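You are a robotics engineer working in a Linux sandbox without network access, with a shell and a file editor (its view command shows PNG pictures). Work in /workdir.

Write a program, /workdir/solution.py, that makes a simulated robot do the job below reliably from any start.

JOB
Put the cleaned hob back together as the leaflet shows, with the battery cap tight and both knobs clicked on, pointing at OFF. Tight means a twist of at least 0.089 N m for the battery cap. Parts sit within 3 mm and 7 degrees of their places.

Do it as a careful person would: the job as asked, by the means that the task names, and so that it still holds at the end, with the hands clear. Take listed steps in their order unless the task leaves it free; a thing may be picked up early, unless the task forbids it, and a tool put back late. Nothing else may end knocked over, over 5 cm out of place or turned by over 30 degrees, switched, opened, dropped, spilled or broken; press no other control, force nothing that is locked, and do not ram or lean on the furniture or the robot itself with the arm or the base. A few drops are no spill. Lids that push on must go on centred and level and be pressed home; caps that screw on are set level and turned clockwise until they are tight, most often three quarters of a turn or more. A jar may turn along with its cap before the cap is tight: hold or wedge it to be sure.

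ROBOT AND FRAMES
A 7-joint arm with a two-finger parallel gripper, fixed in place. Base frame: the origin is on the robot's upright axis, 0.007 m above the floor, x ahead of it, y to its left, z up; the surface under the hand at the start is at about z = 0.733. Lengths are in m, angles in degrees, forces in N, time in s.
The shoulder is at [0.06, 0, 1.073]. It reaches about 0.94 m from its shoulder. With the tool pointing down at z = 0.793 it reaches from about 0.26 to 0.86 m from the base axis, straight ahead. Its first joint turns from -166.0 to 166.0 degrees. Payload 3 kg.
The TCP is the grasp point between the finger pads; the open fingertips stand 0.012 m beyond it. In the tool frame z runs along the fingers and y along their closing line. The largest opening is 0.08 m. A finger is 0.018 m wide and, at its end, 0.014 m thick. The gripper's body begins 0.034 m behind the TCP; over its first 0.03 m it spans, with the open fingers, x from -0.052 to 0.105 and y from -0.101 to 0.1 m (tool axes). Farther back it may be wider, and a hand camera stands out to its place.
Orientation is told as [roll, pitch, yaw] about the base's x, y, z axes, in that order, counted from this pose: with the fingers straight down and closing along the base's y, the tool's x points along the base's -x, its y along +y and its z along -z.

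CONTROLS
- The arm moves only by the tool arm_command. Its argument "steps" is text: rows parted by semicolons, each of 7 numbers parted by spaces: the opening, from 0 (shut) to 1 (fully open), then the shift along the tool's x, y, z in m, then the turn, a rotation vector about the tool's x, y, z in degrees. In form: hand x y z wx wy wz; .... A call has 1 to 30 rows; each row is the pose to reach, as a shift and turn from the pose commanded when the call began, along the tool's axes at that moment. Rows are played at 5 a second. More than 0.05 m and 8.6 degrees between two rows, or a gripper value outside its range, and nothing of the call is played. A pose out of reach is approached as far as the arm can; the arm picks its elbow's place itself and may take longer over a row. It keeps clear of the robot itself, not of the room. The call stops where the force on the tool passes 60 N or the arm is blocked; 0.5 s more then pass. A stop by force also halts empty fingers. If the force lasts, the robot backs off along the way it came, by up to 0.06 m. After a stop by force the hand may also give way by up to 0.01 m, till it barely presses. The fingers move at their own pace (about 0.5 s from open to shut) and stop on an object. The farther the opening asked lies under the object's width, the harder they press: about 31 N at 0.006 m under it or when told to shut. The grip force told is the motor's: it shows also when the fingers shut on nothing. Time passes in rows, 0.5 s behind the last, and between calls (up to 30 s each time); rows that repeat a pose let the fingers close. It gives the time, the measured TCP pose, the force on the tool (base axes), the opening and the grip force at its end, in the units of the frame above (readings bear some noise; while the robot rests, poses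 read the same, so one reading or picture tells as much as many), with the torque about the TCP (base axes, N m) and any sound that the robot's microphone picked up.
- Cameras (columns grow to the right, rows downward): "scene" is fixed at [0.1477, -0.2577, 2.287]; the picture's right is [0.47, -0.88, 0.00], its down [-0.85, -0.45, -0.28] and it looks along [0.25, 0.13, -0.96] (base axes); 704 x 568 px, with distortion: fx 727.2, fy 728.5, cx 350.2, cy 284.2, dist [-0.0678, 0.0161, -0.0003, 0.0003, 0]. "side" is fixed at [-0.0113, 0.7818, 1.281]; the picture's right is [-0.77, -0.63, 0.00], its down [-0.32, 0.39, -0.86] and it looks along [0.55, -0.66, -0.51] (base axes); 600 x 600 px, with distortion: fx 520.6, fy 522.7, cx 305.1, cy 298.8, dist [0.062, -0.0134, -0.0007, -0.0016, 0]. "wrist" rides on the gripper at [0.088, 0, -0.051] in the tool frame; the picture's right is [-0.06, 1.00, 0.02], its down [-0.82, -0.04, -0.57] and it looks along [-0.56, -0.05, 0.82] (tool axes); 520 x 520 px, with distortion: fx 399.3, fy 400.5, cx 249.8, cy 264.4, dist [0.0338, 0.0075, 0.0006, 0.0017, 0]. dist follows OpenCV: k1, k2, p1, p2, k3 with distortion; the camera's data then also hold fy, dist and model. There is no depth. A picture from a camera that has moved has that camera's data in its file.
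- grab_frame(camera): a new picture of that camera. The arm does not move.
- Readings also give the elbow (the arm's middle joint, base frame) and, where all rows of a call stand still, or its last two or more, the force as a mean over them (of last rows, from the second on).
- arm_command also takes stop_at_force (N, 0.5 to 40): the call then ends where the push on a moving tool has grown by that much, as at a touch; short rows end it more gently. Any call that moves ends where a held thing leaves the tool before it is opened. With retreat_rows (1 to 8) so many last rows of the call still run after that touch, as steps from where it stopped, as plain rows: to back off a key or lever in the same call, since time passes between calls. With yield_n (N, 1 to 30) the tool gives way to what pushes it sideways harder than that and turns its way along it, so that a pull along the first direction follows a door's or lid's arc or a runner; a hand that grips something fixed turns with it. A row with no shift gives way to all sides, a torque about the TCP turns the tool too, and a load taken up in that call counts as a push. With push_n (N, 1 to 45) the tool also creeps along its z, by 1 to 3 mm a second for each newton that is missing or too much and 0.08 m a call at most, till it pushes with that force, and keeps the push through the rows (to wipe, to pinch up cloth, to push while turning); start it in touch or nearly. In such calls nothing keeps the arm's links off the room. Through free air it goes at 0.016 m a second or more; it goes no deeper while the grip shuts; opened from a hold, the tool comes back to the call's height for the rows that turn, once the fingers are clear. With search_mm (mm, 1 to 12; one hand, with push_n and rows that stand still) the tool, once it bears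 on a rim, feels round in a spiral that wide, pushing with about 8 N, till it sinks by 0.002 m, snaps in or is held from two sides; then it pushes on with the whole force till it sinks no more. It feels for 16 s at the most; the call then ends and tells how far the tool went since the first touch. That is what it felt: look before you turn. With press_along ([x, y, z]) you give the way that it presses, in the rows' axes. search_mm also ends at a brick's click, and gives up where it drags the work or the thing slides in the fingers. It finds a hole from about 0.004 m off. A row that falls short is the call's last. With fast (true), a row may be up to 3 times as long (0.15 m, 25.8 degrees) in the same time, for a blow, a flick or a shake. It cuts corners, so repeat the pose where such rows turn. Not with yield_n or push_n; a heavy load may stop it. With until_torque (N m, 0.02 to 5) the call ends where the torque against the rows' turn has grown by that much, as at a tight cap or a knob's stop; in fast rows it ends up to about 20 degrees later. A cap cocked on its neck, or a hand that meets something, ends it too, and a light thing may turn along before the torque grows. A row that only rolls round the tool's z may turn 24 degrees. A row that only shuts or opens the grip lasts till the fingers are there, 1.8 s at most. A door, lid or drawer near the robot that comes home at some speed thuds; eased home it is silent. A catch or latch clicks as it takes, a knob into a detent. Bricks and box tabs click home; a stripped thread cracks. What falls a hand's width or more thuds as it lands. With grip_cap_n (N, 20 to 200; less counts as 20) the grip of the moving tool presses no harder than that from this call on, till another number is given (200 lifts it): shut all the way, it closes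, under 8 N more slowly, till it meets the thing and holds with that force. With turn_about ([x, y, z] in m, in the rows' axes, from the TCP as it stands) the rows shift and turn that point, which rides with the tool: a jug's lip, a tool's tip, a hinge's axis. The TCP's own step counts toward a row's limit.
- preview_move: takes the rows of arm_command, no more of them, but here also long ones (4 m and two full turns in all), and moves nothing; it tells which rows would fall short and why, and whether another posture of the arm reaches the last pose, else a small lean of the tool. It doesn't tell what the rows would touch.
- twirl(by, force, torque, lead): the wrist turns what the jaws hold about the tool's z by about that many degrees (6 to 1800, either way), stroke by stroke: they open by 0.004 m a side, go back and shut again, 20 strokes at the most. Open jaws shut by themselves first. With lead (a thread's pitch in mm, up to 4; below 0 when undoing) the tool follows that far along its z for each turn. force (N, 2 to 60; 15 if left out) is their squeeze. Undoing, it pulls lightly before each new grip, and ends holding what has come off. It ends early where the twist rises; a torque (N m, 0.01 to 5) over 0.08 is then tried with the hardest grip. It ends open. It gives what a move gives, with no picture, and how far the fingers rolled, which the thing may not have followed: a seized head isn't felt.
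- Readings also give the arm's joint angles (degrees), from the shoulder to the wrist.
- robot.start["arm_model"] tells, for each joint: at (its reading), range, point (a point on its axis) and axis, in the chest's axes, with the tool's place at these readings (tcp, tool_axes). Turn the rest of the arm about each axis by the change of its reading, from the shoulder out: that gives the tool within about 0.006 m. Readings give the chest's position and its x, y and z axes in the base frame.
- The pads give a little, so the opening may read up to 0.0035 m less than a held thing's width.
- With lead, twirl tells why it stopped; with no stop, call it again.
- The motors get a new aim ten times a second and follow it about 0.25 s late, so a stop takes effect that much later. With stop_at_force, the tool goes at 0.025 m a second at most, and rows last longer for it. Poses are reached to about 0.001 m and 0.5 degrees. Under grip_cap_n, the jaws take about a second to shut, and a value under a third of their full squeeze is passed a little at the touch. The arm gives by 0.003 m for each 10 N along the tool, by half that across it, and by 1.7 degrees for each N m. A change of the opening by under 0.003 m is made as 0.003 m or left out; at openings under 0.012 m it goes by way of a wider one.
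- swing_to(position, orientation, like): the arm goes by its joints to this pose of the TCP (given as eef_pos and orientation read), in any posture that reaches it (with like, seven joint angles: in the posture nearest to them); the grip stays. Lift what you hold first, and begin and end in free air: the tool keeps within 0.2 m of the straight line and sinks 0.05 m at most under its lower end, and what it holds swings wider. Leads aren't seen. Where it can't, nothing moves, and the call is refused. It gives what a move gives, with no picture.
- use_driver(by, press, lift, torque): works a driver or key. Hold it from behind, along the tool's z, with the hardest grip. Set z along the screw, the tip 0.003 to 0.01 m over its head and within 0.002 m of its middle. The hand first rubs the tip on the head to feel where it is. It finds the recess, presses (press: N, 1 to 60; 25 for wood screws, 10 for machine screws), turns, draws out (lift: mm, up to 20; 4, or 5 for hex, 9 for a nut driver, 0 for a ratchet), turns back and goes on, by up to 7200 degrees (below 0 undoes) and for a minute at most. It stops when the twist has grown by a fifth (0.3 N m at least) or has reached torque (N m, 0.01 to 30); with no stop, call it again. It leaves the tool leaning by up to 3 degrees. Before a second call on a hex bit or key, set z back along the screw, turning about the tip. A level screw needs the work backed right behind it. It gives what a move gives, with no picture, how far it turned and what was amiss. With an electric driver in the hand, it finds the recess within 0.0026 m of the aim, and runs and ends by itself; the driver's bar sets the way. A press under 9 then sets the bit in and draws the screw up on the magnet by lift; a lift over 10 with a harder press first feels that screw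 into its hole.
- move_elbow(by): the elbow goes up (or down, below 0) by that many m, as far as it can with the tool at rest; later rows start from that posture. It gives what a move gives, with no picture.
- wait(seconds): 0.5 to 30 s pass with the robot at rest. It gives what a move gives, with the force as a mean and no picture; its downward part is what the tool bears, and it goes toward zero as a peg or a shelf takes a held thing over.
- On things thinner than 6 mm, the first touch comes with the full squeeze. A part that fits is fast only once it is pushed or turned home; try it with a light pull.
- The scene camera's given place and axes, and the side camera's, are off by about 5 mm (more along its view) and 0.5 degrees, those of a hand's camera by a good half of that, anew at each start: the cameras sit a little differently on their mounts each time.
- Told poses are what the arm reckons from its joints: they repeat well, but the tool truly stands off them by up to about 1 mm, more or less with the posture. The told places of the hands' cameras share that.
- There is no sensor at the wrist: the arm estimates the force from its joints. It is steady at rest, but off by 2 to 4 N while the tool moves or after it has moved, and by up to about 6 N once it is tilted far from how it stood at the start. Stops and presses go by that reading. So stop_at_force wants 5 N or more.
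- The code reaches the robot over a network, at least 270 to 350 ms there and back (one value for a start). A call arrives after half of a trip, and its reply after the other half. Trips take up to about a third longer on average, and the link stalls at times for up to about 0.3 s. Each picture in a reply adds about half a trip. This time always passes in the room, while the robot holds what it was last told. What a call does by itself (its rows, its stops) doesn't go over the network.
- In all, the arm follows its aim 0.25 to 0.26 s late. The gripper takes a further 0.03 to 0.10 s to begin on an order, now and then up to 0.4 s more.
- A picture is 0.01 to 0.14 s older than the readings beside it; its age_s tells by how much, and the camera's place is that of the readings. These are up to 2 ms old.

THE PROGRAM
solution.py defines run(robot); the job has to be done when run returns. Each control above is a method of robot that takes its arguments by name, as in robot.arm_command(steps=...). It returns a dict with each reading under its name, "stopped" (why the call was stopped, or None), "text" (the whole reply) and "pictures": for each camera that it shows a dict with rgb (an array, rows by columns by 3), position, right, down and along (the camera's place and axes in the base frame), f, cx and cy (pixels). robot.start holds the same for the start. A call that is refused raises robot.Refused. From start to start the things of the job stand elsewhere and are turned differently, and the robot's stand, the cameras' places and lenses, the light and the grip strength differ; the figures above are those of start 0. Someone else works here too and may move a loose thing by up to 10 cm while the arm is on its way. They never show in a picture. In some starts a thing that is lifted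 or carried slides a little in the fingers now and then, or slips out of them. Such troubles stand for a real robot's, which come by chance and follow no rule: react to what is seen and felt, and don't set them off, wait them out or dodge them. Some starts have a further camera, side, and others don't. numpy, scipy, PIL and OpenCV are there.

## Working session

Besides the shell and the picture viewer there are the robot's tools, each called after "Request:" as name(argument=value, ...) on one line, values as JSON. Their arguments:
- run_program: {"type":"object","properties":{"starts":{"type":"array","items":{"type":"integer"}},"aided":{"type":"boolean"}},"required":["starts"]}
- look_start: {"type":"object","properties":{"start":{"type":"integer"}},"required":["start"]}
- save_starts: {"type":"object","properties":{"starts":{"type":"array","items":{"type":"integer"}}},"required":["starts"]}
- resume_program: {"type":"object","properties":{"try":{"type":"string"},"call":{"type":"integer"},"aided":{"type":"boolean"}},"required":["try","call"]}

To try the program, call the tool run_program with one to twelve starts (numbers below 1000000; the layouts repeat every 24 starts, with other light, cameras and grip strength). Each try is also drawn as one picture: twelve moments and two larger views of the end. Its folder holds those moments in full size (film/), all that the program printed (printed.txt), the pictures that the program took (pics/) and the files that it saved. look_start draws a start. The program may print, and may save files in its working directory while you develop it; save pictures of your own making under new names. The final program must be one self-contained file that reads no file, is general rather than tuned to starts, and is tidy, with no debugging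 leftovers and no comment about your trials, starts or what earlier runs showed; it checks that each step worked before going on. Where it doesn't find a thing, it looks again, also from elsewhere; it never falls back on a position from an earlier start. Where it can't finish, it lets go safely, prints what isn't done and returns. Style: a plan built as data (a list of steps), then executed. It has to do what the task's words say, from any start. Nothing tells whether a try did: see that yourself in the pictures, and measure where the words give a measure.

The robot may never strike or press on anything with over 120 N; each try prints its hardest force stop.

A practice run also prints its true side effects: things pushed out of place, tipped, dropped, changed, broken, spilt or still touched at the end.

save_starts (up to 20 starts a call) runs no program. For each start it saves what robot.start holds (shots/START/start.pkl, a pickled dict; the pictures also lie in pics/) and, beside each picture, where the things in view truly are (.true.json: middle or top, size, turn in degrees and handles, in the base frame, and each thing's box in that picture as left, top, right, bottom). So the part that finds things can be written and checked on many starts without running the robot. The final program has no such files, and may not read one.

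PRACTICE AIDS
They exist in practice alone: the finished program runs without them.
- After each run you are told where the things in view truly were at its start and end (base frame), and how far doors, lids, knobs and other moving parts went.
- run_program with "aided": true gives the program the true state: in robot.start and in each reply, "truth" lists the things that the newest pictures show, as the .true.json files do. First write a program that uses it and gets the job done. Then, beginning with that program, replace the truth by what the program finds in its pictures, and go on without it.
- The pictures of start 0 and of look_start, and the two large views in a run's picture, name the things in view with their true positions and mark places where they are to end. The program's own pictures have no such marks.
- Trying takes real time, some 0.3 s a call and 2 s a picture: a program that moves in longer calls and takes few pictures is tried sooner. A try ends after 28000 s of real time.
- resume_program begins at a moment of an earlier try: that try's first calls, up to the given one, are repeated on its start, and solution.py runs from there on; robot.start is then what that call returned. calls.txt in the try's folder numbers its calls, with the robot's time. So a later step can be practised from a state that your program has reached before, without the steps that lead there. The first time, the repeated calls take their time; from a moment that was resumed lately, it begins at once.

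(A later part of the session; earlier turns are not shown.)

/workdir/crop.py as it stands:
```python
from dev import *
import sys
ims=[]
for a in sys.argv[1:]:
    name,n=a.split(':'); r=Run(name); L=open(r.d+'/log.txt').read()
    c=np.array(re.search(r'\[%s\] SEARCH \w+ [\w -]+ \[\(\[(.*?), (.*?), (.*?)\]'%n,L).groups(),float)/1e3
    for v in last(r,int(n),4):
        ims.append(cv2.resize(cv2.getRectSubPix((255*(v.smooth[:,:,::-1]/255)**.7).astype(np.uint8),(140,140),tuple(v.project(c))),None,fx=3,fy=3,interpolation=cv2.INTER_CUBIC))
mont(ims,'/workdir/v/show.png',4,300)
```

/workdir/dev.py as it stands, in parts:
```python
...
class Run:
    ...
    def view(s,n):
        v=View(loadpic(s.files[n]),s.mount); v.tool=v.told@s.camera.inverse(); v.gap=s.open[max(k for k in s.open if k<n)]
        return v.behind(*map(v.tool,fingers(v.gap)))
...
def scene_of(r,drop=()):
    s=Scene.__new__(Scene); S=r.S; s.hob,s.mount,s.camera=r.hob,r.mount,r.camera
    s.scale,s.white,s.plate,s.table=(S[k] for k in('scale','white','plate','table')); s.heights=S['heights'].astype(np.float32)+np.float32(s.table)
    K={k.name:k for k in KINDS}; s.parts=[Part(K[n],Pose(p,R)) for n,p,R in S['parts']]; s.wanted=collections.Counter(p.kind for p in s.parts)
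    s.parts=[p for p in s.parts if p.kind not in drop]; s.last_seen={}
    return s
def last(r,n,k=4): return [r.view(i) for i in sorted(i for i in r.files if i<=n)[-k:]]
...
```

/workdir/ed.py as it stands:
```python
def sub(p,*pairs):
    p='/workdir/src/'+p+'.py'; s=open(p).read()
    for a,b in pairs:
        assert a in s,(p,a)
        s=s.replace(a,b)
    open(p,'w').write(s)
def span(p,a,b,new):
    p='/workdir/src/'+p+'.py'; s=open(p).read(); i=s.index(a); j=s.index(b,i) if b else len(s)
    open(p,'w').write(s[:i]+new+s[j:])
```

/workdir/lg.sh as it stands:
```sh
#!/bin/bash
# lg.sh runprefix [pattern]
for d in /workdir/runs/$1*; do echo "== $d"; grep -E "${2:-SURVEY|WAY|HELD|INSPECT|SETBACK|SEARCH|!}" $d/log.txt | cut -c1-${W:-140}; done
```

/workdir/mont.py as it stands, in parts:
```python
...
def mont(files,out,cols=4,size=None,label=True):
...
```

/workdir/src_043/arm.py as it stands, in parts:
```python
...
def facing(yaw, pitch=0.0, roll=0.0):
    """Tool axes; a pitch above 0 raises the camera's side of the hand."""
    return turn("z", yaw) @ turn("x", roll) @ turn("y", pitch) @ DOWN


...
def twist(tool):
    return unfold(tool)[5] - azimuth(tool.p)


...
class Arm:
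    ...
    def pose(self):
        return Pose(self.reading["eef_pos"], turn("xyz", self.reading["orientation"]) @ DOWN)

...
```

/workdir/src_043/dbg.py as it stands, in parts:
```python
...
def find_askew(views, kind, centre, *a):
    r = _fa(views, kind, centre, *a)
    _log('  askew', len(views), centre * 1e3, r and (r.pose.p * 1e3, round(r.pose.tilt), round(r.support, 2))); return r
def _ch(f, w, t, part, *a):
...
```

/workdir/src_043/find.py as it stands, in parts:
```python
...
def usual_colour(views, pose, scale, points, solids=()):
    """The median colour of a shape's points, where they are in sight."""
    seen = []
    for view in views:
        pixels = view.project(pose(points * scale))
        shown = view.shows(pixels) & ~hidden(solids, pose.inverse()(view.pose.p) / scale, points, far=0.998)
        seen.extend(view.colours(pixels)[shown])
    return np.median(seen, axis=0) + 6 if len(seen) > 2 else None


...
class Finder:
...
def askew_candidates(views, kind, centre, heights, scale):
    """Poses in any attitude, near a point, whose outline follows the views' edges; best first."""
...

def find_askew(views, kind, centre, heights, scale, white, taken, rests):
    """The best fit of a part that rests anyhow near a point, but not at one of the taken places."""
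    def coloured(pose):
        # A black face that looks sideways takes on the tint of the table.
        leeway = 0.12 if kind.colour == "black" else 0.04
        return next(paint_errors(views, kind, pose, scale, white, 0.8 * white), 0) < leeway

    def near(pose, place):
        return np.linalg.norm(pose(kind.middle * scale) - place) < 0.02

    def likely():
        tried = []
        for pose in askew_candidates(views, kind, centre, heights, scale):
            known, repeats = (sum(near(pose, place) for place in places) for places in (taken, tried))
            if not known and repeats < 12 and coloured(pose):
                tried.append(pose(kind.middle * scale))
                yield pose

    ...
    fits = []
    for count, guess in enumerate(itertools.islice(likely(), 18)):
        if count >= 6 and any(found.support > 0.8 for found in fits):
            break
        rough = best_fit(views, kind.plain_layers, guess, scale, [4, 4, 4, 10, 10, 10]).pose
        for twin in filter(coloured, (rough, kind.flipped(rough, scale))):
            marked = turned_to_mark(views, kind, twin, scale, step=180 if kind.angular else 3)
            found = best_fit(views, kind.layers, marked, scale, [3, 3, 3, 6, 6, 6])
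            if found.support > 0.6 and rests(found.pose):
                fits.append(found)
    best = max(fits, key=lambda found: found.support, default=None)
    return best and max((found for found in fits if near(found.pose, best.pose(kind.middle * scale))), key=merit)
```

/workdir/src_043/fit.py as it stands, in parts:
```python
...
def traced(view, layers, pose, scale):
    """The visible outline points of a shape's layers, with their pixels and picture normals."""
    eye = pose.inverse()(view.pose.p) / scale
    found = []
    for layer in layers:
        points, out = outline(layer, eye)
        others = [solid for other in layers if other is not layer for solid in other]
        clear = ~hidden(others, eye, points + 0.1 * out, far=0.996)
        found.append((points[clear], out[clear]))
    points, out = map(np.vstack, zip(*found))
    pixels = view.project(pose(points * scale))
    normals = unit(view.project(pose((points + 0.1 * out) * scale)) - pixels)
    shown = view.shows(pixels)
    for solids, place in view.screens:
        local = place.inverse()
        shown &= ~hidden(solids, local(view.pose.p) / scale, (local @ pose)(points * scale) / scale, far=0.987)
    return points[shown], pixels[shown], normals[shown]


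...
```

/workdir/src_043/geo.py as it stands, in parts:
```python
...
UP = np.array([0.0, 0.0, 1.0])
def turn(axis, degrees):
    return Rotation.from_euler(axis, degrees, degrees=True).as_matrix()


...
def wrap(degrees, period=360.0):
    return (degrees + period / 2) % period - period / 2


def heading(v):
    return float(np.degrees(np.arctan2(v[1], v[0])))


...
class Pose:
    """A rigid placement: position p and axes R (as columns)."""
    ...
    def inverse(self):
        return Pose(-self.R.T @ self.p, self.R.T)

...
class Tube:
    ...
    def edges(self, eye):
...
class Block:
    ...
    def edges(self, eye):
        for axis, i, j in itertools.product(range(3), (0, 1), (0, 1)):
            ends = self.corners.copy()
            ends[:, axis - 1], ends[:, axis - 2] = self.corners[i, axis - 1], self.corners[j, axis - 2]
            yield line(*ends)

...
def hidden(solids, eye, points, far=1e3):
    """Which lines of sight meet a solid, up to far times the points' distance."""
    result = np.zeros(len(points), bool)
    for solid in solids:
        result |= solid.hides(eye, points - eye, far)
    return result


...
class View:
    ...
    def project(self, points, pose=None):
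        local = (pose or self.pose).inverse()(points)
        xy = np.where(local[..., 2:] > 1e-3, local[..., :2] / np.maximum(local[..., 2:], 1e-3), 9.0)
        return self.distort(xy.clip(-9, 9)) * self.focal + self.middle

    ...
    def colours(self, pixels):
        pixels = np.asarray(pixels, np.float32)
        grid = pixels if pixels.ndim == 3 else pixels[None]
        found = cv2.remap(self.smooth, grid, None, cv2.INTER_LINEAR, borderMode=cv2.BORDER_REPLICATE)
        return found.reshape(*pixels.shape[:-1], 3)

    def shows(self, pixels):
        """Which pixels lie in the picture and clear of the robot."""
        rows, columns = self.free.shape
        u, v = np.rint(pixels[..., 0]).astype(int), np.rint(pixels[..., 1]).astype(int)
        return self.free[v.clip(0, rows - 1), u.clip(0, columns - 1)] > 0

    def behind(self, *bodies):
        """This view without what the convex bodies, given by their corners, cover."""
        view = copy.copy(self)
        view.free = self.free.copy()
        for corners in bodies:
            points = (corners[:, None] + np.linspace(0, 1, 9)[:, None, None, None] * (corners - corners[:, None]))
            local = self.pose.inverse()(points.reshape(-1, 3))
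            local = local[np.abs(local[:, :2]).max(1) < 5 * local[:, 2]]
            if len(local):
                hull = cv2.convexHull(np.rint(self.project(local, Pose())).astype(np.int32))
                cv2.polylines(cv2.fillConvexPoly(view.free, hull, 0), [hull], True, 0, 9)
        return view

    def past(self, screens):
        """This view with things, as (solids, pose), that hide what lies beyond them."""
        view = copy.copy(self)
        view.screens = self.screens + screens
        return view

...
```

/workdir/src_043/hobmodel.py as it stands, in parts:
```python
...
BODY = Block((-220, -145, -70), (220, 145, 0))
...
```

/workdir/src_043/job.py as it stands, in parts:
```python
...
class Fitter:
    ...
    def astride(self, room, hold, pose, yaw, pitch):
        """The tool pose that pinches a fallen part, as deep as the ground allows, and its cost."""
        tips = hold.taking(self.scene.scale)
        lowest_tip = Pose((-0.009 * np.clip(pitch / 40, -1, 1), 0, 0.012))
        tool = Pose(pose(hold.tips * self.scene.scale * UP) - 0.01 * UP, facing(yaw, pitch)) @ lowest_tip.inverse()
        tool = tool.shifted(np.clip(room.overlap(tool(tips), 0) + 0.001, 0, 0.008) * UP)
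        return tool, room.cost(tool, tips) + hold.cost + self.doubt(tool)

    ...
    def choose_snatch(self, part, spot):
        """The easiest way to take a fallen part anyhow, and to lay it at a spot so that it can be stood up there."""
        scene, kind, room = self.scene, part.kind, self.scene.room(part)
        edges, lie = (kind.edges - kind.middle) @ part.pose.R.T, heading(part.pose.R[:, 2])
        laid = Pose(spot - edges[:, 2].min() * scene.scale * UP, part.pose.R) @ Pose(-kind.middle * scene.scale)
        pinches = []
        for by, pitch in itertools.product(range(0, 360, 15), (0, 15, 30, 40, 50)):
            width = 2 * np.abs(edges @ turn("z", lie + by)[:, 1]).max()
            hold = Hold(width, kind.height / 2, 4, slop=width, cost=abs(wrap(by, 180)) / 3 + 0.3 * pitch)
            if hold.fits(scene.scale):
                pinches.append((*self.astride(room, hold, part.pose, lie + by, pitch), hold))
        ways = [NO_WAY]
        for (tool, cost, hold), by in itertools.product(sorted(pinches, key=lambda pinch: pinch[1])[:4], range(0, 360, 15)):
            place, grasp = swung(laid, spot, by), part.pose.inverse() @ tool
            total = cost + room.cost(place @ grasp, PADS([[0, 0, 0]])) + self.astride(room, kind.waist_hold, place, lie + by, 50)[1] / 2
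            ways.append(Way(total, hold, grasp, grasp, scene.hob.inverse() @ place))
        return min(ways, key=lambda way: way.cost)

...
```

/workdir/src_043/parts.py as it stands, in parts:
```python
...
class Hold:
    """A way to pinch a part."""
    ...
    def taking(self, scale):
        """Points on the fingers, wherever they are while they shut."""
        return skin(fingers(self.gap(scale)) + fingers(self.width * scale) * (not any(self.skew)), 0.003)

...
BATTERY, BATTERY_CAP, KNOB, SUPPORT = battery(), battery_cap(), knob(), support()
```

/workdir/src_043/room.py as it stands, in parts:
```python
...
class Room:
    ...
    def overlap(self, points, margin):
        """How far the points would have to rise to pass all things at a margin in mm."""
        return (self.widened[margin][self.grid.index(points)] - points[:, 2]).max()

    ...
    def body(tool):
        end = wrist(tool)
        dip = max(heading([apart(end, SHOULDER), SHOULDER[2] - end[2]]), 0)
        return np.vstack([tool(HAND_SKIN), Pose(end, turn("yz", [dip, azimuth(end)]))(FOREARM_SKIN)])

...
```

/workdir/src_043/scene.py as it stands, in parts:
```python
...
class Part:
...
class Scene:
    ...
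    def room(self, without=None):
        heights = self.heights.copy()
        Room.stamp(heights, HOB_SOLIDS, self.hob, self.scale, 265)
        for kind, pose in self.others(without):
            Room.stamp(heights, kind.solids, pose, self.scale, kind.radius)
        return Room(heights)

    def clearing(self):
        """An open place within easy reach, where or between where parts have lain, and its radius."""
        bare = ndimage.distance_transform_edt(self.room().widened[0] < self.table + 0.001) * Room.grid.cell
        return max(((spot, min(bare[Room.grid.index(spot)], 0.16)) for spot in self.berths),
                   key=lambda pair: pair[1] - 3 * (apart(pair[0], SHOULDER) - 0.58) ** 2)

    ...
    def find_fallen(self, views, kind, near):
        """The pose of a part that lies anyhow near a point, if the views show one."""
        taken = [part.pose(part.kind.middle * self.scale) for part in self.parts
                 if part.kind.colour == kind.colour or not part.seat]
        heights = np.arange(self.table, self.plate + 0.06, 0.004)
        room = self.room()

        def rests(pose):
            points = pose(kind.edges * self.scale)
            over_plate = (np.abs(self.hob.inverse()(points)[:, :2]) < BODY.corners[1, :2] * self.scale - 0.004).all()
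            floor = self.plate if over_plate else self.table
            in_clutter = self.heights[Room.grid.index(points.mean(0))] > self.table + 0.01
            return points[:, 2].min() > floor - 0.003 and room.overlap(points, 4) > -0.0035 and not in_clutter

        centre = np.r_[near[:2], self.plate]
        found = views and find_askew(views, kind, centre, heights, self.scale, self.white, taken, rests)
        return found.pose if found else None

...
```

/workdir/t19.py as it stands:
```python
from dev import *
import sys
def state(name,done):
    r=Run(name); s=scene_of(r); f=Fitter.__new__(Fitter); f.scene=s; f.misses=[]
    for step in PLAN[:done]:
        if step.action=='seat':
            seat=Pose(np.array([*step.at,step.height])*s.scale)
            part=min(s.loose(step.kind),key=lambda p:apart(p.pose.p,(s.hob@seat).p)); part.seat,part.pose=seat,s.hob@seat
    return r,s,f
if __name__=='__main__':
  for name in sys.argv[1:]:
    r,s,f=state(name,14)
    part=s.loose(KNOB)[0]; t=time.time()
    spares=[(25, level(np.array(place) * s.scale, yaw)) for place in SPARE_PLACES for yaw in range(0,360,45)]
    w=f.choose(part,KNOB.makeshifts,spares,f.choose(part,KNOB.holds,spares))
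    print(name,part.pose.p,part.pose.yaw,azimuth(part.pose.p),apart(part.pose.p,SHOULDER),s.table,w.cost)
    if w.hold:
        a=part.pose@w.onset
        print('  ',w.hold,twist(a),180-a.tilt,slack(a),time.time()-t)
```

Request:
run_program(starts=[216,221,226,228,231,233,236,238])

```text
start 216: the program ran to its end; ended at 1766 s after 672 calls; force stops 0; side effects: none; picture: runs/044_start216/film.png
truly, at the start (base frame, m): demonstration hob middle [0.466, -0.042, 0.779], turned -80.0 degrees; wide-holed drip bowl middle [0.595, 0.273, 0.74], turned -55.0 degrees; large burner head middle [0.803, 0.366, 0.742], turned 24.0 degrees; large flame ring middle [0.594, 0.41, 0.739], turned 96.0 degrees; large burner cap middle [0.667, -0.604, 0.74], turned 71.0 degrees; pan support middle [0.364, 0.266, 0.761], turned -87.0 degrees; narrow-holed drip bowl middle [0.594, -0.41, 0.74], turned -70.0 degrees; small burner head middle [0.758, -0.34, 0.742], turned 58.0 degrees; small flame ring middle [0.708, 0.136, 0.739], turned 131.0 degrees; small burner cap middle [0.761, -0.406, 0.74], turned -43.0 degrees; pan support middle [0.392, -0.379, 0.761], turned -87.0 degrees; spark battery middle [0.375, -0.53, 0.757], turned 95.0 degrees; gas knob middle [0.308, 0.47, 0.746], turned -35.0 degrees; gas knob middle [0.495, 0.45, 0.746], turned -23.0 degrees; battery cap middle [0.489, -0.537, 0.745], turned 7.0 degrees
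truly, at the end (base frame, m): demonstration hob middle [0.466, -0.042, 0.779], turned -80.0 degrees; wide-holed drip bowl middle [0.487, 0.062, 0.806], turned -81.0 degrees; large burner head middle [0.486, 0.061, 0.814], turned -78.0 degrees; large flame ring middle [0.487, 0.06, 0.824], turned 31.0 degrees; large burner cap middle [0.487, 0.06, 0.831], turned 8.0 degrees; pan support middle [0.364, 0.266, 0.761], turned -87.0 degrees; narrow-holed drip bowl middle [0.521, -0.133, 0.806], turned -50.0 degrees; small burner head middle [0.52, -0.133, 0.814], turned -81.0 degrees; small flame ring middle [0.521, -0.132, 0.824], turned 96.0 degrees; small burner cap middle [0.52, -0.132, 0.831], turned -19.0 degrees; pan support middle [0.583, 0.316, 0.761], turned 0.0 degrees; spark battery middle [0.469, -0.263, 0.74], turned 98.0 degrees; gas knob middle [0.308, 0.47, 0.746], turned -35.0 degrees; gas knob middle [0.495, 0.45, 0.746], turned -23.0 degrees; battery cap middle [0.489, -0.537, 0.745], turned 7.0 degrees
Setback: the large flame ring is no longer where it was.
Setback: dropped on purpose: left the tool battery.
Setback: the hand can't get at the battery.
Setback: the hand can't get at the battery.
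Setback: the hand can't get at the battery.
Setback: the hand can't get at the battery.
Setback: the hand can't get at the battery.
Setback: the hand can't get at the battery.
Setback: the hand can't get at the battery.
Setback: the hand can't get at the battery.
Setback: the hand can't get at the battery.
Setback: the hand can't get at the battery.
Setback: the hand can't get at the battery.
Setback: the hand can't get at the battery.
Setback: the hand can't get at the battery.
Setback: the hand can't get at the battery.
Stopping: too many attempts to seat the battery. Not done: seat the battery, seat the battery cap, tighten the battery cap, seat the knob, press the knob, seat the knob, press the knob, review the work, seat the pan support, seat the pan support, review the work.

start 221: the program ran to its end; ended at 1945 s after 799 calls; force stops 0; side effects: none; picture: runs/044_start221/film.png
truly, at the start (base frame, m): demonstration hob middle [0.485, 0.046, 0.792], turned -90.0 degrees; wide-holed drip bowl middle [0.612, 0.382, 0.753], turned -101.0 degrees; large burner head middle [0.723, 0.545, 0.755], turned -40.0 degrees; large flame ring middle [0.719, 0.216, 0.752], turned -24.0 degrees; large burner cap middle [0.688, 0.11, 0.753], turned 140.0 degrees; pan support middle [0.42, 0.434, 0.774], turned -96.0 degrees; narrow-holed drip bowl middle [0.542, -0.375, 0.753], turned -95.0 degrees; small burner head middle [0.773, 0.335, 0.755], turned -113.0 degrees; small flame ring middle [0.708, -0.164, 0.752], turned 117.0 degrees; small burner cap middle [0.65, -0.431, 0.753], turned -150.0 degrees; pan support middle [0.348, -0.294, 0.774], turned -96.0 degrees; spark battery middle [0.478, -0.46, 0.77], turned 117.0 degrees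; gas knob middle [0.56, -0.532, 0.759], turned -172.0 degrees; gas knob middle [0.546, 0.577, 0.759], turned -24.0 degrees; battery cap middle [0.375, 0.587, 0.758], turned -29.0 degrees
truly, at the end (base frame, m): demonstration hob middle [0.485, 0.046, 0.792], turned -90.0 degrees; wide-holed drip bowl middle [0.524, 0.145, 0.819], turned -148.0 degrees; large burner head middle [0.521, 0.146, 0.827], turned -90.0 degrees; large flame ring middle [0.522, 0.147, 0.837], turned 31.0 degrees; large burner cap middle [0.522, 0.146, 0.844], turned 52.0 degrees; pan support middle [0.522, 0.147, 0.841], turned -90.0 degrees; narrow-holed drip bowl middle [0.523, -0.053, 0.819], turned -70.0 degrees; small burner head middle [0.523, -0.053, 0.827], turned -94.0 degrees; small flame ring middle [0.524, -0.052, 0.837], turned 102.0 degrees; small burner cap middle [0.523, -0.052, 0.844], turned -116.0 degrees; pan support middle [0.524, -0.053, 0.841], turned -90.0 degrees; spark battery middle [0.383, 0.046, 0.808], turned -126.0 degrees; gas knob middle [0.383, -0.053, 0.827], turned -92.0 degrees; gas knob middle [0.383, 0.145, 0.827], turned -92.0 degrees; battery cap middle [0.383, 0.046, 0.826], turned 169.0 degrees
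Setback: dropped on purpose: left the tool narrow-holed drip bowl.
Setback: the arm stopped: stopped in row 12: the held thing left the tool; the commanded pose is now the measured one.
Setback: dropped on purpose: left the tool battery.
Setback: dropped on purpose: left the tool battery cap.
Setback: dropped on purpose: left the tool knob.
Setback: dropped on purpose: left the tool pan support.
The hob is back together.

start 226: the program ran to its end; ended at 1990 s after 827 calls; force stops 0; side effects: none; picture: runs/044_start226/film.png
truly, at the start (base frame, m): demonstration hob middle [0.467, -0.057, 0.792], turned -92.0 degrees; wide-holed drip bowl middle [0.638, 0.27, 0.75], turned -165.0 degrees; large burner head middle [0.642, -0.555, 0.753], turned -138.0 degrees; large flame ring middle [0.698, -0.283, 0.749], turned -170.0 degrees; large burner cap middle [0.727, 0.047, 0.751], turned -167.0 degrees; pan support middle [0.399, 0.279, 0.773], turned -93.0 degrees; narrow-holed drip bowl middle [0.612, -0.401, 0.75], turned -75.0 degrees; small burner head middle [0.616, 0.544, 0.753], turned -9.0 degrees; small flame ring middle [0.678, -0.124, 0.749], turned 120.0 degrees; small burner cap middle [0.831, -0.389, 0.751], turned 80.0 degrees; pan support middle [0.43, -0.405, 0.773], turned -95.0 degrees; spark battery middle [0.298, -0.419, 0.769], turned 61.0 degrees; gas knob middle [0.41, 0.507, 0.756], turned -109.0 degrees; gas knob middle [0.467, -0.63, 0.756], turned -143.0 degrees; battery cap middle [0.524, 0.364, 0.755], turned -72.0 degrees
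truly, at the end (base frame, m): demonstration hob middle [0.467, -0.056, 0.792], turned -92.0 degrees; wide-holed drip bowl middle [0.512, 0.047, 0.82], turned 176.0 degrees; large burner head middle [0.51, 0.047, 0.829], turned -95.0 degrees; large flame ring middle [0.511, 0.047, 0.839], turned 168.0 degrees; large burner cap middle [0.511, 0.048, 0.847], turned -155.0 degrees; pan support middle [0.512, 0.047, 0.843], turned 178.0 degrees; narrow-holed drip bowl middle [0.502, -0.163, 0.82], turned -90.0 degrees; small burner head middle [0.502, -0.162, 0.829], turned -93.0 degrees; small flame ring middle [0.503, -0.162, 0.839], turned 9.0 degrees; small burner cap middle [0.503, -0.163, 0.847], turned -42.0 degrees; pan support middle [0.502, -0.163, 0.843], turned -93.0 degrees; spark battery middle [0.358, -0.051, 0.809], turned 170.0 degrees; gas knob middle [0.363, 0.053, 0.828], turned -94.0 degrees; gas knob middle [0.354, -0.156, 0.828], turned -95.0 degrees; battery cap middle [0.359, -0.051, 0.827], turned -161.0 degrees
Setback: the narrow-holed drip bowl doesn't sit right.
Setback: the arm stopped: stopped in row 17: the held thing left the tool; the commanded pose is now the measured one.
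Setback: dropped on purpose: left the tool large flame ring.
Setback: the small flame ring has been moved.
Setback: the arm stopped: stopped in row 1: the held thing left the tool; the commanded pose is now the measured one.
Setback: dropped on purpose: left the tool battery.
Setback: the pan support has been moved.
Setback: dropped on purpose: left the tool battery cap.
Setback: dropped on purpose: left the tool pan support.
The hob is back together.

start 228: the program ran to its end; ended at 1816 s after 741 calls; force stops 0; side effects: none; picture: runs/044_start228/film.png
truly, at the start (base frame, m): demonstration hob middle [0.464, 0.075, 0.796], turned -103.0 degrees; wide-holed drip bowl middle [0.578, 0.433, 0.756], turned -118.0 degrees; large burner head middle [0.723, 0.171, 0.759], turned -153.0 degrees; large flame ring middle [0.65, 0.629, 0.755], turned 151.0 degrees; large burner cap middle [0.728, 0.006, 0.757], turned 167.0 degrees; pan support middle [0.401, 0.46, 0.778], turned -106.0 degrees; narrow-holed drip bowl middle [0.821, -0.266, 0.756], turned -106.0 degrees; small burner head middle [0.674, 0.555, 0.759], turned -159.0 degrees; small flame ring middle [0.657, -0.417, 0.755], turned 17.0 degrees; small burner cap middle [0.563, -0.339, 0.757], turned 172.0 degrees; pan support middle [0.398, -0.3, 0.778], turned -87.0 degrees; spark battery middle [0.497, -0.409, 0.774], turned -52.0 degrees; gas knob middle [0.368, 0.598, 0.762], turned -54.0 degrees; gas knob middle [0.555, 0.549, 0.762], turned 30.0 degrees; battery cap middle [0.774, -0.101, 0.761], turned 47.0 degrees
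truly, at the end (base frame, m): demonstration hob middle [0.464, 0.075, 0.796], turned -103.0 degrees; wide-holed drip bowl middle [0.525, 0.165, 0.823], turned -149.0 degrees; large burner head middle [0.523, 0.166, 0.831], turned -102.0 degrees; large flame ring middle [0.523, 0.165, 0.841], turned -57.0 degrees; large burner cap middle [0.523, 0.166, 0.849], turned -169.0 degrees; pan support middle [0.522, 0.165, 0.845], turned -103.0 degrees; narrow-holed drip bowl middle [0.478, -0.031, 0.823], turned -88.0 degrees; small burner head middle [0.48, -0.031, 0.831], turned -103.0 degrees; small flame ring middle [0.48, -0.031, 0.841], turned 35.0 degrees; small burner cap middle [0.48, -0.031, 0.849], turned -156.0 degrees; pan support middle [0.48, -0.03, 0.845], turned -13.0 degrees; spark battery middle [0.363, 0.098, 0.812], turned 41.0 degrees; gas knob middle [0.341, 0.0, 0.831], turned -105.0 degrees; gas knob middle [0.385, 0.196, 0.831], turned -104.0 degrees; battery cap middle [0.363, 0.098, 0.83], turned -85.0 degrees
Setback: the large burner cap is no longer where it was.
Setback: dropped on purpose: left the tool battery cap.
Setback: dropped on purpose: left the tool knob.
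Setback: dropped on purpose: left the tool pan support.
The hob is back together.

start 231: the program ran to its end; ended at 1939 s after 817 calls; force stops 0; side effects: none; picture: runs/044_start231/film.png
truly, at the start (base frame, m): demonstration hob middle [0.478, 0.063, 0.78], turned -75.0 degrees; wide-holed drip bowl middle [0.612, -0.269, 0.74], turned -107.0 degrees; large burner head middle [0.706, 0.228, 0.743], turned -150.0 degrees; large flame ring middle [0.756, -0.159, 0.739], turned 19.0 degrees; large burner cap middle [0.501, 0.646, 0.741], turned 140.0 degrees; pan support middle [0.389, 0.388, 0.762], turned -78.0 degrees; narrow-holed drip bowl middle [0.649, 0.41, 0.74], turned -95.0 degrees; small burner head middle [0.699, -0.38, 0.743], turned -1.0 degrees; small flame ring middle [0.555, -0.383, 0.739], turned -83.0 degrees; small burner cap middle [0.521, 0.439, 0.741], turned -52.0 degrees; pan support middle [0.41, -0.286, 0.762], turned 93.0 degrees; spark battery middle [0.519, -0.294, 0.758], turned 143.0 degrees; gas knob middle [0.773, -0.482, 0.746], turned 73.0 degrees; gas knob middle [0.457, 0.521, 0.746], turned -96.0 degrees; battery cap middle [0.284, 0.541, 0.745], turned 109.0 degrees
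truly, at the end (base frame, m): demonstration hob middle [0.477, 0.064, 0.78], turned -75.0 degrees; wide-holed drip bowl middle [0.488, 0.171, 0.807], turned -68.0 degrees; large burner head middle [0.488, 0.171, 0.815], turned -75.0 degrees; large flame ring middle [0.489, 0.172, 0.826], turned 18.0 degrees; large burner cap middle [0.489, 0.172, 0.833], turned 110.0 degrees; pan support middle [0.488, 0.17, 0.829], turned -75.0 degrees; narrow-holed drip bowl middle [0.54, -0.025, 0.807], turned -124.0 degrees; small burner head middle [0.54, -0.023, 0.815], turned -75.0 degrees; small flame ring middle [0.541, -0.023, 0.826], turned -68.0 degrees; small burner cap middle [0.541, -0.023, 0.833], turned -49.0 degrees; pan support middle [0.54, -0.023, 0.829], turned 105.0 degrees; spark battery middle [0.377, 0.037, 0.796], turned -64.0 degrees; gas knob middle [0.402, -0.06, 0.815], turned -76.0 degrees; gas knob middle [0.351, 0.134, 0.815], turned -77.0 degrees; battery cap middle [0.377, 0.037, 0.814], turned -76.0 degrees
Setback: dropped on purpose: left the tool large burner head.
Setback: dropped on purpose: left the tool small burner cap.
Setback: the arm stopped: stopped in row 11: the held thing left the tool; the commanded pose is now the measured one.
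Setback: dropped on purpose: left the tool battery cap.
Setback: the knob doesn't sit right.
Setback: dropped on purpose: left the tool pan support.
The hob is back together.

start 233: the program ran to its end; ended at 1917 s after 817 calls; force stops 0; side effects: none; picture: runs/044_start233/film.png
truly, at the start (base frame, m): demonstration hob middle [0.437, -0.031, 0.788], turned -103.0 degrees; wide-holed drip bowl middle [0.691, -0.424, 0.749], turned 171.0 degrees; large burner head middle [0.505, -0.556, 0.752], turned 177.0 degrees; large flame ring middle [0.686, 0.041, 0.748], turned 8.0 degrees; large burner cap middle [0.551, 0.522, 0.75], turned 81.0 degrees; pan support middle [0.431, 0.302, 0.77], turned -91.0 degrees; narrow-holed drip bowl middle [0.725, 0.188, 0.749], turned -79.0 degrees; small burner head middle [0.724, 0.408, 0.752], turned -82.0 degrees; small flame ring middle [0.646, -0.27, 0.748], turned 122.0 degrees; small burner cap middle [0.563, 0.35, 0.75], turned 104.0 degrees; pan support middle [0.335, -0.41, 0.77], turned -91.0 degrees; spark battery middle [0.354, -0.517, 0.766], turned 30.0 degrees; gas knob middle [0.451, -0.602, 0.755], turned 4.0 degrees; gas knob middle [0.527, 0.439, 0.755], turned -15.0 degrees; battery cap middle [0.628, -0.561, 0.754], turned -91.0 degrees
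truly, at the end (base frame, m): demonstration hob middle [0.436, -0.031, 0.788], turned -103.0 degrees; wide-holed drip bowl middle [0.496, 0.057, 0.815], turned -139.0 degrees; large burner head middle [0.495, 0.057, 0.823], turned -103.0 degrees; large flame ring middle [0.496, 0.058, 0.833], turned -80.0 degrees; large burner cap middle [0.495, 0.057, 0.84], turned 37.0 degrees; pan support middle [0.496, 0.057, 0.836], turned -103.0 degrees; narrow-holed drip bowl middle [0.451, -0.136, 0.815], turned -99.0 degrees; small burner head middle [0.452, -0.136, 0.823], turned -102.0 degrees; small flame ring middle [0.452, -0.136, 0.833], turned 153.0 degrees; small burner cap middle [0.452, -0.136, 0.84], turned 106.0 degrees; pan support middle [0.451, -0.137, 0.836], turned -103.0 degrees; spark battery middle [0.336, -0.009, 0.804], turned -28.0 degrees; gas knob middle [0.315, -0.105, 0.823], turned -101.0 degrees; gas knob middle [0.359, 0.088, 0.823], turned -104.0 degrees; battery cap middle [0.337, -0.009, 0.822], turned 164.0 degrees
Setback: the wide-holed drip bowl doesn't sit right.
Setback: dropped on purpose: left the tool small flame ring.
Setback: dropped on purpose: left the tool battery.
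Setback: dropped on purpose: left the tool knob.
Setback: dropped on purpose: left the tool pan support.
The hob is back together.

start 236: the program ran to its end; ended at 2105 s after 892 calls; force stops 1, the hardest at 60 N; side effects: none; picture: runs/044_start236/film.png
truly, at the start (base frame, m): demonstration hob middle [0.473, -0.157, 0.788], turned -13.0 degrees; wide-holed drip bowl middle [0.548, -0.473, 0.747], turned -81.0 degrees; large burner head middle [0.52, 0.452, 0.749], turned 50.0 degrees; large flame ring middle [0.756, -0.373, 0.746], turned -120.0 degrees; large burner cap middle [0.658, 0.375, 0.747], turned 66.0 degrees; pan support middle [0.417, 0.132, 0.769], turned -17.0 degrees; narrow-holed drip bowl middle [0.709, 0.184, 0.747], turned -40.0 degrees; small burner head middle [0.596, 0.09, 0.749], turned 39.0 degrees; small flame ring middle [0.554, -0.58, 0.746], turned -45.0 degrees; small burner cap middle [0.366, 0.319, 0.747], turned -32.0 degrees; pan support middle [0.315, -0.434, 0.769], turned -99.0 degrees; spark battery middle [0.261, -0.607, 0.765], turned 126.0 degrees; gas knob middle [0.696, -0.529, 0.753], turned -74.0 degrees; gas knob middle [0.427, 0.294, 0.753], turned 167.0 degrees; battery cap middle [0.501, -0.586, 0.752], turned -116.0 degrees; hob leaflet middle [0.843, -0.126, 0.863], turned -99.0 degrees
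truly, at the end (base frame, m): demonstration hob middle [0.473, -0.158, 0.788], turned -13.0 degrees; wide-holed drip bowl middle [0.382, -0.097, 0.815], turned -157.0 degrees; large burner head middle [0.381, -0.097, 0.824], turned -13.0 degrees; large flame ring middle [0.382, -0.097, 0.834], turned -133.0 degrees; large burner cap middle [0.382, -0.097, 0.841], turned -128.0 degrees; pan support middle [0.382, -0.096, 0.837], turned -103.0 degrees; narrow-holed drip bowl middle [0.582, -0.142, 0.815], turned -65.0 degrees; small burner head middle [0.581, -0.143, 0.824], turned -13.0 degrees; small flame ring middle [0.582, -0.142, 0.834], turned -13.0 degrees; small burner cap middle [0.583, -0.142, 0.841], turned -119.0 degrees; pan support middle [0.582, -0.142, 0.837], turned -103.0 degrees; spark battery middle [0.45, -0.26, 0.804], turned -144.0 degrees; gas knob middle [0.35, -0.238, 0.823], turned -10.0 degrees; gas knob middle [0.55, -0.283, 0.823], turned -11.0 degrees; battery cap middle [0.45, -0.261, 0.822], turned 128.0 degrees; hob leaflet middle [0.843, -0.126, 0.863], turned -99.0 degrees
Setback: the arm stopped: stopped in row 7: the held thing left the tool; the commanded pose is now the measured one.
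Setback: dropped on purpose: left the tool large burner cap.
Setback: the fingers met something beside the large burner cap.
Setback: dropped on purpose: left the tool small burner cap.
Setback: dropped on purpose: left the tool battery.
Setback: the arm stopped: stopped in row 10: the held thing left the tool; the commanded pose is now the measured one.
Setback: dropped on purpose: left the tool battery cap.
Setback: the knob doesn't sit right.
Setback: the arm stopped: stopped in row 22: the held thing left the tool; the commanded pose is now the measured one.
The hob is back together.

start 238: the program ran to its end; ended at 2233 s after 932 calls; force stops 0; side effects: none; picture: runs/044_start238/film.png
truly, at the start (base frame, m): demonstration hob middle [0.446, -0.011, 0.793], turned -85.0 degrees; wide-holed drip bowl middle [0.639, -0.337, 0.752], turned -69.0 degrees; large burner head middle [0.727, 0.467, 0.754], turned 14.0 degrees; large flame ring middle [0.668, 0.148, 0.751], turned 156.0 degrees; large burner cap middle [0.687, 0.319, 0.752], turned 71.0 degrees; pan support middle [0.36, 0.321, 0.774], turned -87.0 degrees; narrow-holed drip bowl middle [0.554, 0.349, 0.752], turned -110.0 degrees; small burner head middle [0.497, -0.567, 0.754], turned 142.0 degrees; small flame ring middle [0.689, -0.472, 0.751], turned -150.0 degrees; small burner cap middle [0.511, -0.477, 0.752], turned -113.0 degrees; pan support middle [0.39, -0.361, 0.774], turned -87.0 degrees; spark battery middle [0.414, -0.562, 0.77], turned 32.0 degrees; gas knob middle [0.689, -0.087, 0.758], turned -35.0 degrees; gas knob middle [0.438, 0.496, 0.758], turned 104.0 degrees; battery cap middle [0.346, 0.572, 0.757], turned -132.0 degrees
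truly, at the end (base frame, m): demonstration hob middle [0.446, -0.011, 0.793], turned -86.0 degrees; wide-holed drip bowl middle [0.478, 0.097, 0.822], turned -30.0 degrees; large burner head middle [0.477, 0.098, 0.831], turned -85.0 degrees; large flame ring middle [0.478, 0.099, 0.841], turned 55.0 degrees; large burner cap middle [0.478, 0.098, 0.849], turned 60.0 degrees; pan support middle [0.478, 0.097, 0.845], turned -85.0 degrees; narrow-holed drip bowl middle [0.494, -0.113, 0.822], turned -23.0 degrees; small burner head middle [0.494, -0.113, 0.831], turned -85.0 degrees; small flame ring middle [0.493, -0.113, 0.841], turned 167.0 degrees; small burner cap middle [0.493, -0.113, 0.849], turned -103.0 degrees; pan support middle [0.494, -0.112, 0.845], turned -86.0 degrees; spark battery middle [0.337, -0.019, 0.81], turned -114.0 degrees; gas knob middle [0.329, 0.086, 0.83], turned -87.0 degrees; gas knob middle [0.345, -0.124, 0.83], turned -88.0 degrees; battery cap middle [0.337, -0.019, 0.829], turned 2.0 degrees
Setback: dropped on purpose: left the tool narrow-holed drip bowl.
Setback: the small burner head is no longer where it was.
Setback: dropped on purpose: left the tool small flame ring.
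Setback: dropped on purpose: left the tool small burner cap.
Setback: dropped on purpose: left the tool battery.
Setback: dropped on purpose: left the tool battery cap.
Setback: dropped on purpose: left the tool knob.
The hob is back together.
```

```bash
cd /workdir; W=130 ./lg.sh 044_start216 'WAY|SEARCH|TOPP|MAKER|CLEAR' | grep -A12 "TOPPLE battery" | tail -12; n=$(grep -m1 "SEARCH search_near battery" runs/044_start216/log.txt | sed 's/^\[\([0-9]*\).*/\1/'); python3 crop.py 044_start216:$n;  grep -B2 "limit" runs/044_start236/log.txt | cut -c1-130
```

```text
[294] SEARCH search_near battery [] cpu 25
[306] SEARCH search_seat battery [] cpu 1
[356] SEARCH search_near battery [] cpu 25
[368] SEARCH search_near battery [] cpu 27
[380] SEARCH search_near battery [] cpu 29
[380] SEARCH search_near battery [] cpu 2
[380] SEARCH search_all battery [] cpu 330
[392] SEARCH search_seat battery [] cpu 1
[443] SEARCH search_near battery [([445.0, -267.0, 741.0], 93)] cpu 7
[443] SEARCH search_all battery [([445.0, -267.0, 741.0], 93)] cpu 16
[443] WAY none battery [ 445.5 -266.5  741.4] 93
[443] CLEARING [583.1 316.3 733.3] 0.13350655414622908
[587]    . arm_command {'stop_at_force': 7} 1396.7 [0.6049, -0.2964, 0.8259] [-0.1, -10.0, 13.1] F [-1.7, -2.4, 1.7] M 0.25 o 0.04
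[588]    . arm_command  1397.7 [0.6047, -0.2962, 0.8261] [-0.1, -10.0, 13.1] F [0.0, -2.2, 0.7] M 0.12 o 0.0285 J [-35, 31, 6, 117
[588]   ! ['stopped in row 1: the force on the tool passed its limit at 60 N (the '] Traceback (most recent call last):
  File "/workdir/crop.py", line 6, in <module>
    c=np.array(re.search(r'\[%s\] SEARCH \w+ [\w -]+ \[\(\[(.*?), (.*?), (.*?)\]'%n,L).groups(),float)/1e3
               ^^^^^^^^^^^^^^^^^^^^^^^^^^^^^^^^^^^^^^^^^^^^^^^^^^^^^^^^^^^^^^^^^^^^^^^^^^^^^^
AttributeError: 'NoneType' object has no attribute 'groups'
```

View /workdir/v/show.png

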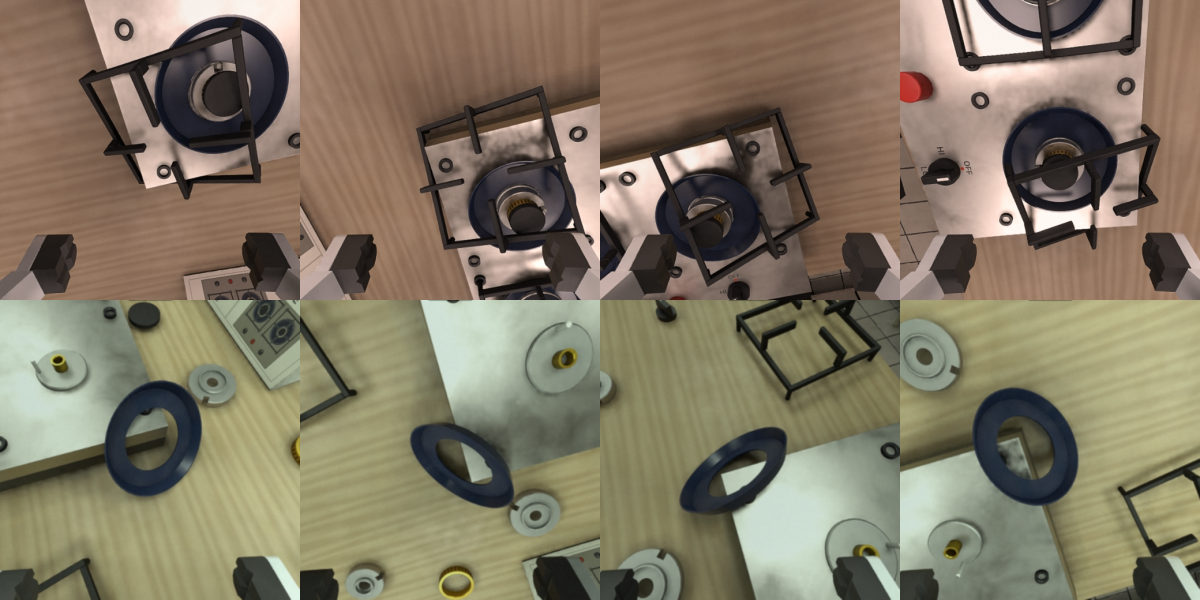

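```bash
cd /workdir && W=130 ./lg.sh 044_start216 'WAY|SEARCH|TOPP|MAKER|CLEAR' | grep -A22 "TOPPLE battery" | tail -10; python3 - <<'E'
from dev import *
r=Run('044_start216'); c=np.array([.469,-.263,.74])
mont([cv2.resize(cv2.getRectSubPix((255*(v.smooth[:,:,::-1]/255)**.7).astype(np.uint8),(160,160),tuple(v.project(c))),None,fx=3,fy=3,interpolation=cv2.INTER_CUBIC) for v in last(r,294,4)+last(r,443,4)],'/workdir/v/show.png',4,240)
E
```

```text
[443] WAY none battery [ 445.5 -266.5  741.4] 93
[474] SEARCH search_near pan support [([364.0, 266.0, 733.0], 0), ([582.0, 317.0, 733.0], 0)] cpu 75
[474] MAKEROOM battery True
[474] WAY none battery [ 445.5 -266.5  741.4] 93
[474] CLEARING [ 575.8 -392.9  733.3] 0.15606408939919525
[474] WAY none battery [ 445.5 -266.5  741.4] 93
[474] MAKEROOM battery False
[487] SEARCH search_near battery [([445.0, -267.0, 742.0], 93)] cpu 8
[489] WAY none battery [ 445.3 -266.8  742.5] 93
[489] CLEARING [ 575.8 -392.9  733.3] 0.15606408939919525
```

View /workdir/v/show.png

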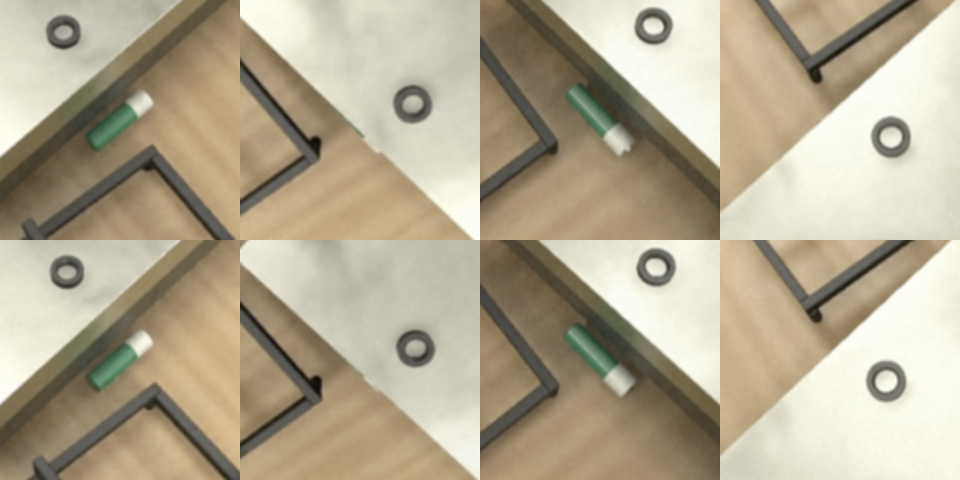

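```bash
cd /workdir && cat > e.py <<'E'
from ed import *
sub('geo',('''    def behind(self, *bodies):''','''    def sees(self, points, scale):
        """Which points show in the picture, with no screen before them."""
        seen = self.shows(self.project(points))
        for solids, place in self.screens:
            local = place.inverse()
            seen &= ~hidden(solids, local(self.pose.p) / scale, local(points) / scale, far=0.987)
        return seen

    def behind(self, *bodies):'''))
span('fit','''    shown = view.shows(pixels)
''','''    return points[shown]''','''    shown = view.sees(pose(points * scale), scale)
''')
sub('find',('''        pixels = view.project(pose(points * scale))
        shown = view.shows(pixels) & ~hidden(solids, pose.inverse()(view.pose.p) / scale, points, far=0.998)
        seen.extend(view.colours(pixels)[shown])
''','''        shown = view.sees(places, scale) & ~hidden(solids, pose.inverse()(view.pose.p) / scale, points, far=0.998)
        seen.extend(view.colours(view.project(places))[shown])
'''),('''    seen = []
''','''    seen, places = [], pose(points * scale)
'''),
('''def find_askew(views, kind, centre, heights, scale, white, taken, rests):
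    """The best fit of a part that rests anyhow near a point, but not at one of the taken places."""
''','''def find_askew(views, kind, candidates, scale, white, taken, rests):
    """The best fit of a part that rests near one of the candidate poses, but not at one of the taken places."""
'''),
('for pose in askew_candidates(views, kind, centre, heights, scale):','for pose in candidates:'),
('if found.support > 0.6 and rests(found.pose):','if found.support > 0.6 and found.points > 100 and rests(found.pose):'))
span('scene','''        centre = np.r_[near[:2], self.plate]
''','''        return found.pose if''','''        candidates = askew_candidates(views, kind, np.r_[near[:2], self.plate], heights, self.scale) if views else []
        views = [view.past([([BODY], self.hob)]) for view in views]
        found = find_askew(views, kind, candidates, self.scale, self.white, taken, rests)
''')
sub('dbg',('len(views), centre * 1e3, r and','len(views), r and'))
E
PYTHONPATH=. python3 e.py; cat > t30.py <<'E'
from t19 import *
r,s,f=state('044_start216',9); s.parts=[p for p in s.parts if p.kind is not BATTERY and not (p.kind is SUPPORT and p.pose.p[1]<0)]
for n in (294,443):
    p=s.find_fallen(last(r,n,4),BATTERY,np.array([.46,-.26,.8])); print(p and (p.p,p.tilt,s.hob.inverse()(p([[0,0,0],[0,0,.046]]))/s.scale))
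pickle.dump((p.p,p.R),open('bat.pkl','wb'))
kind=BATTERY; room=s.room(); edges,lie=(kind.edges-kind.middle)@p.R.T,heading(p.R[:,2])
for by in (75,90,105,255,270,285):
    o=[]
    for pitch in (-15,0,15,30,40,50):
        w=2*np.abs(edges@turn('z',lie+by)[:,1]).max(); hold=Hold(w,kind.height/2,4)
        tool,c=f.astride(room,hold,p,lie+by,pitch)
        o.append('%d:%.0f/%.0f'%(c,room.overlap(tool(hold.taking(s.scale)),0)*1e3,room.overlap(room.body(tool),0)*1e3))
    print(by,round(twist(tool)),o)
E
python3 t30.py
```

```text
(array([ 0.4453, -0.2656,  0.7373]), 85.7428814609767, array([[229.2534, -62.6154, -65.6885],
       [231.7257, -14.062 , -62.0696]]))
(array([ 0.4455, -0.2663,  0.7403]), 91.8469381549808, array([[229.982 , -62.4657, -62.566 ],
       [231.3881, -13.7605, -64.1373]]))
75 116 ['2142:62/18', '2142:62/16', '2142:63/26', '2292:63/41', '2292:62/58', '2292:62/71']
90 131 ['2142:59/11', '2142:62/16', '2142:53/22', '2292:51/35', '2292:51/47', '2292:55/68']
105 146 ['2143:62/16', '2143:62/16', '2143:63/22', '2293:63/41', '2293:62/46', '2293:62/58']
255 -63 ['2143:63/62', '2143:62/25', '2143:62/18', '2143:63/15', '2143:62/12', '2143:62/10']
270 -49 ['2142:53/50', '2142:62/20', '2142:59/11', '1082:57/-21', '1071:54/-20', '1082:50/-8']
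285 -34 ['2142:63/38', '2142:62/16', '2142:62/16', '2142:61/15', '2142:62/12', '1102:62/-8']
```

```bash
cd /workdir && cat > e.py <<'E'
from ed import *
sub('job',('''        tips = hold.taking(self.scene.scale)
''','''        scale = self.scene.scale
        tips = hold.taking(scale)
'''),
('''        tool = Pose(pose(hold.tips * self.scene.scale * UP) - 0.01 * UP, facing(yaw, pitch)) @ lowest_tip.inverse()
''','''        spot = pose(hold.tips * scale * UP) + turn("z", yaw) @ [*hold.at, -10] * scale
        tool = Pose(spot, facing(yaw, pitch)) @ lowest_tip.inverse()
'''),
('''        for by, pitch in itertools.product(range(0, 360, 15), (0, 15, 30, 40, 50)):
''','''        for by, pitch, back in itertools.product(range(0, 360, 15), (0, 15, 25, 32, 40, 50), (0, 4, 7, 10)):
'''),
('''4, slop=width, cost=abs(wrap(by, 180)) / 3 + 0.3 * pitch)''','''4, at=(-back, 0), slop=width,
                        cost=abs(wrap(by, 180)) / 3 + 0.3 * pitch + 0.7 * back ** 2)'''))
E
PYTHONPATH=. python3 e.py; cat > t30.py <<'E'
from t19 import *
r,s,f=state('044_start216',9); s.berths=[(a.pose.p+b.pose.p)/2 for a,b in itertools.combinations_with_replacement(scene_of(r).parts,2)]
s.parts=[p for p in s.parts if p.kind is not BATTERY and not (p.kind is SUPPORT)]
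P=Pose(*pickle.load(open('bat.pkl','rb')))
rng=np.random.default_rng(0)
cases=[P]+[s.hob@Pose(np.array(c)*s.scale,turn('yz',[90,a]))@Pose(-BATTERY.middle*s.scale) for c,a in (((227,-40,-63),90),((-227,40,-63),90),((60,152,-63),0),((-100,152,-63),180),((0,-152,-63),0),((235,30,-63),70))]
for p in cases:
    part=Part(BATTERY,p); s.parts.append(part); t=time.time(); w=f.choose_snatch(part,s.clearing()[0]); s.parts.remove(part)
    print((s.hob.inverse()(p.p)/s.scale).round(),round(w.cost),w.hold and (w.hold.at,round(w.hold.width),round(180-(p@w.grasp).tilt)),round(time.time()-t))
E
python3 t30.py
```

```text
[230. -62. -63.] 1000 None 2
[227. -64. -63.] 1000 None 2
[-227.   16.  -63.] 1000 None 2
[ 36. 152. -63.] 1000 None 2
[-76. 152. -63.] 1000 None 2
[ -24. -152.  -63.] 1000 None 2
[227.   7. -63.] 1000 None 2
```

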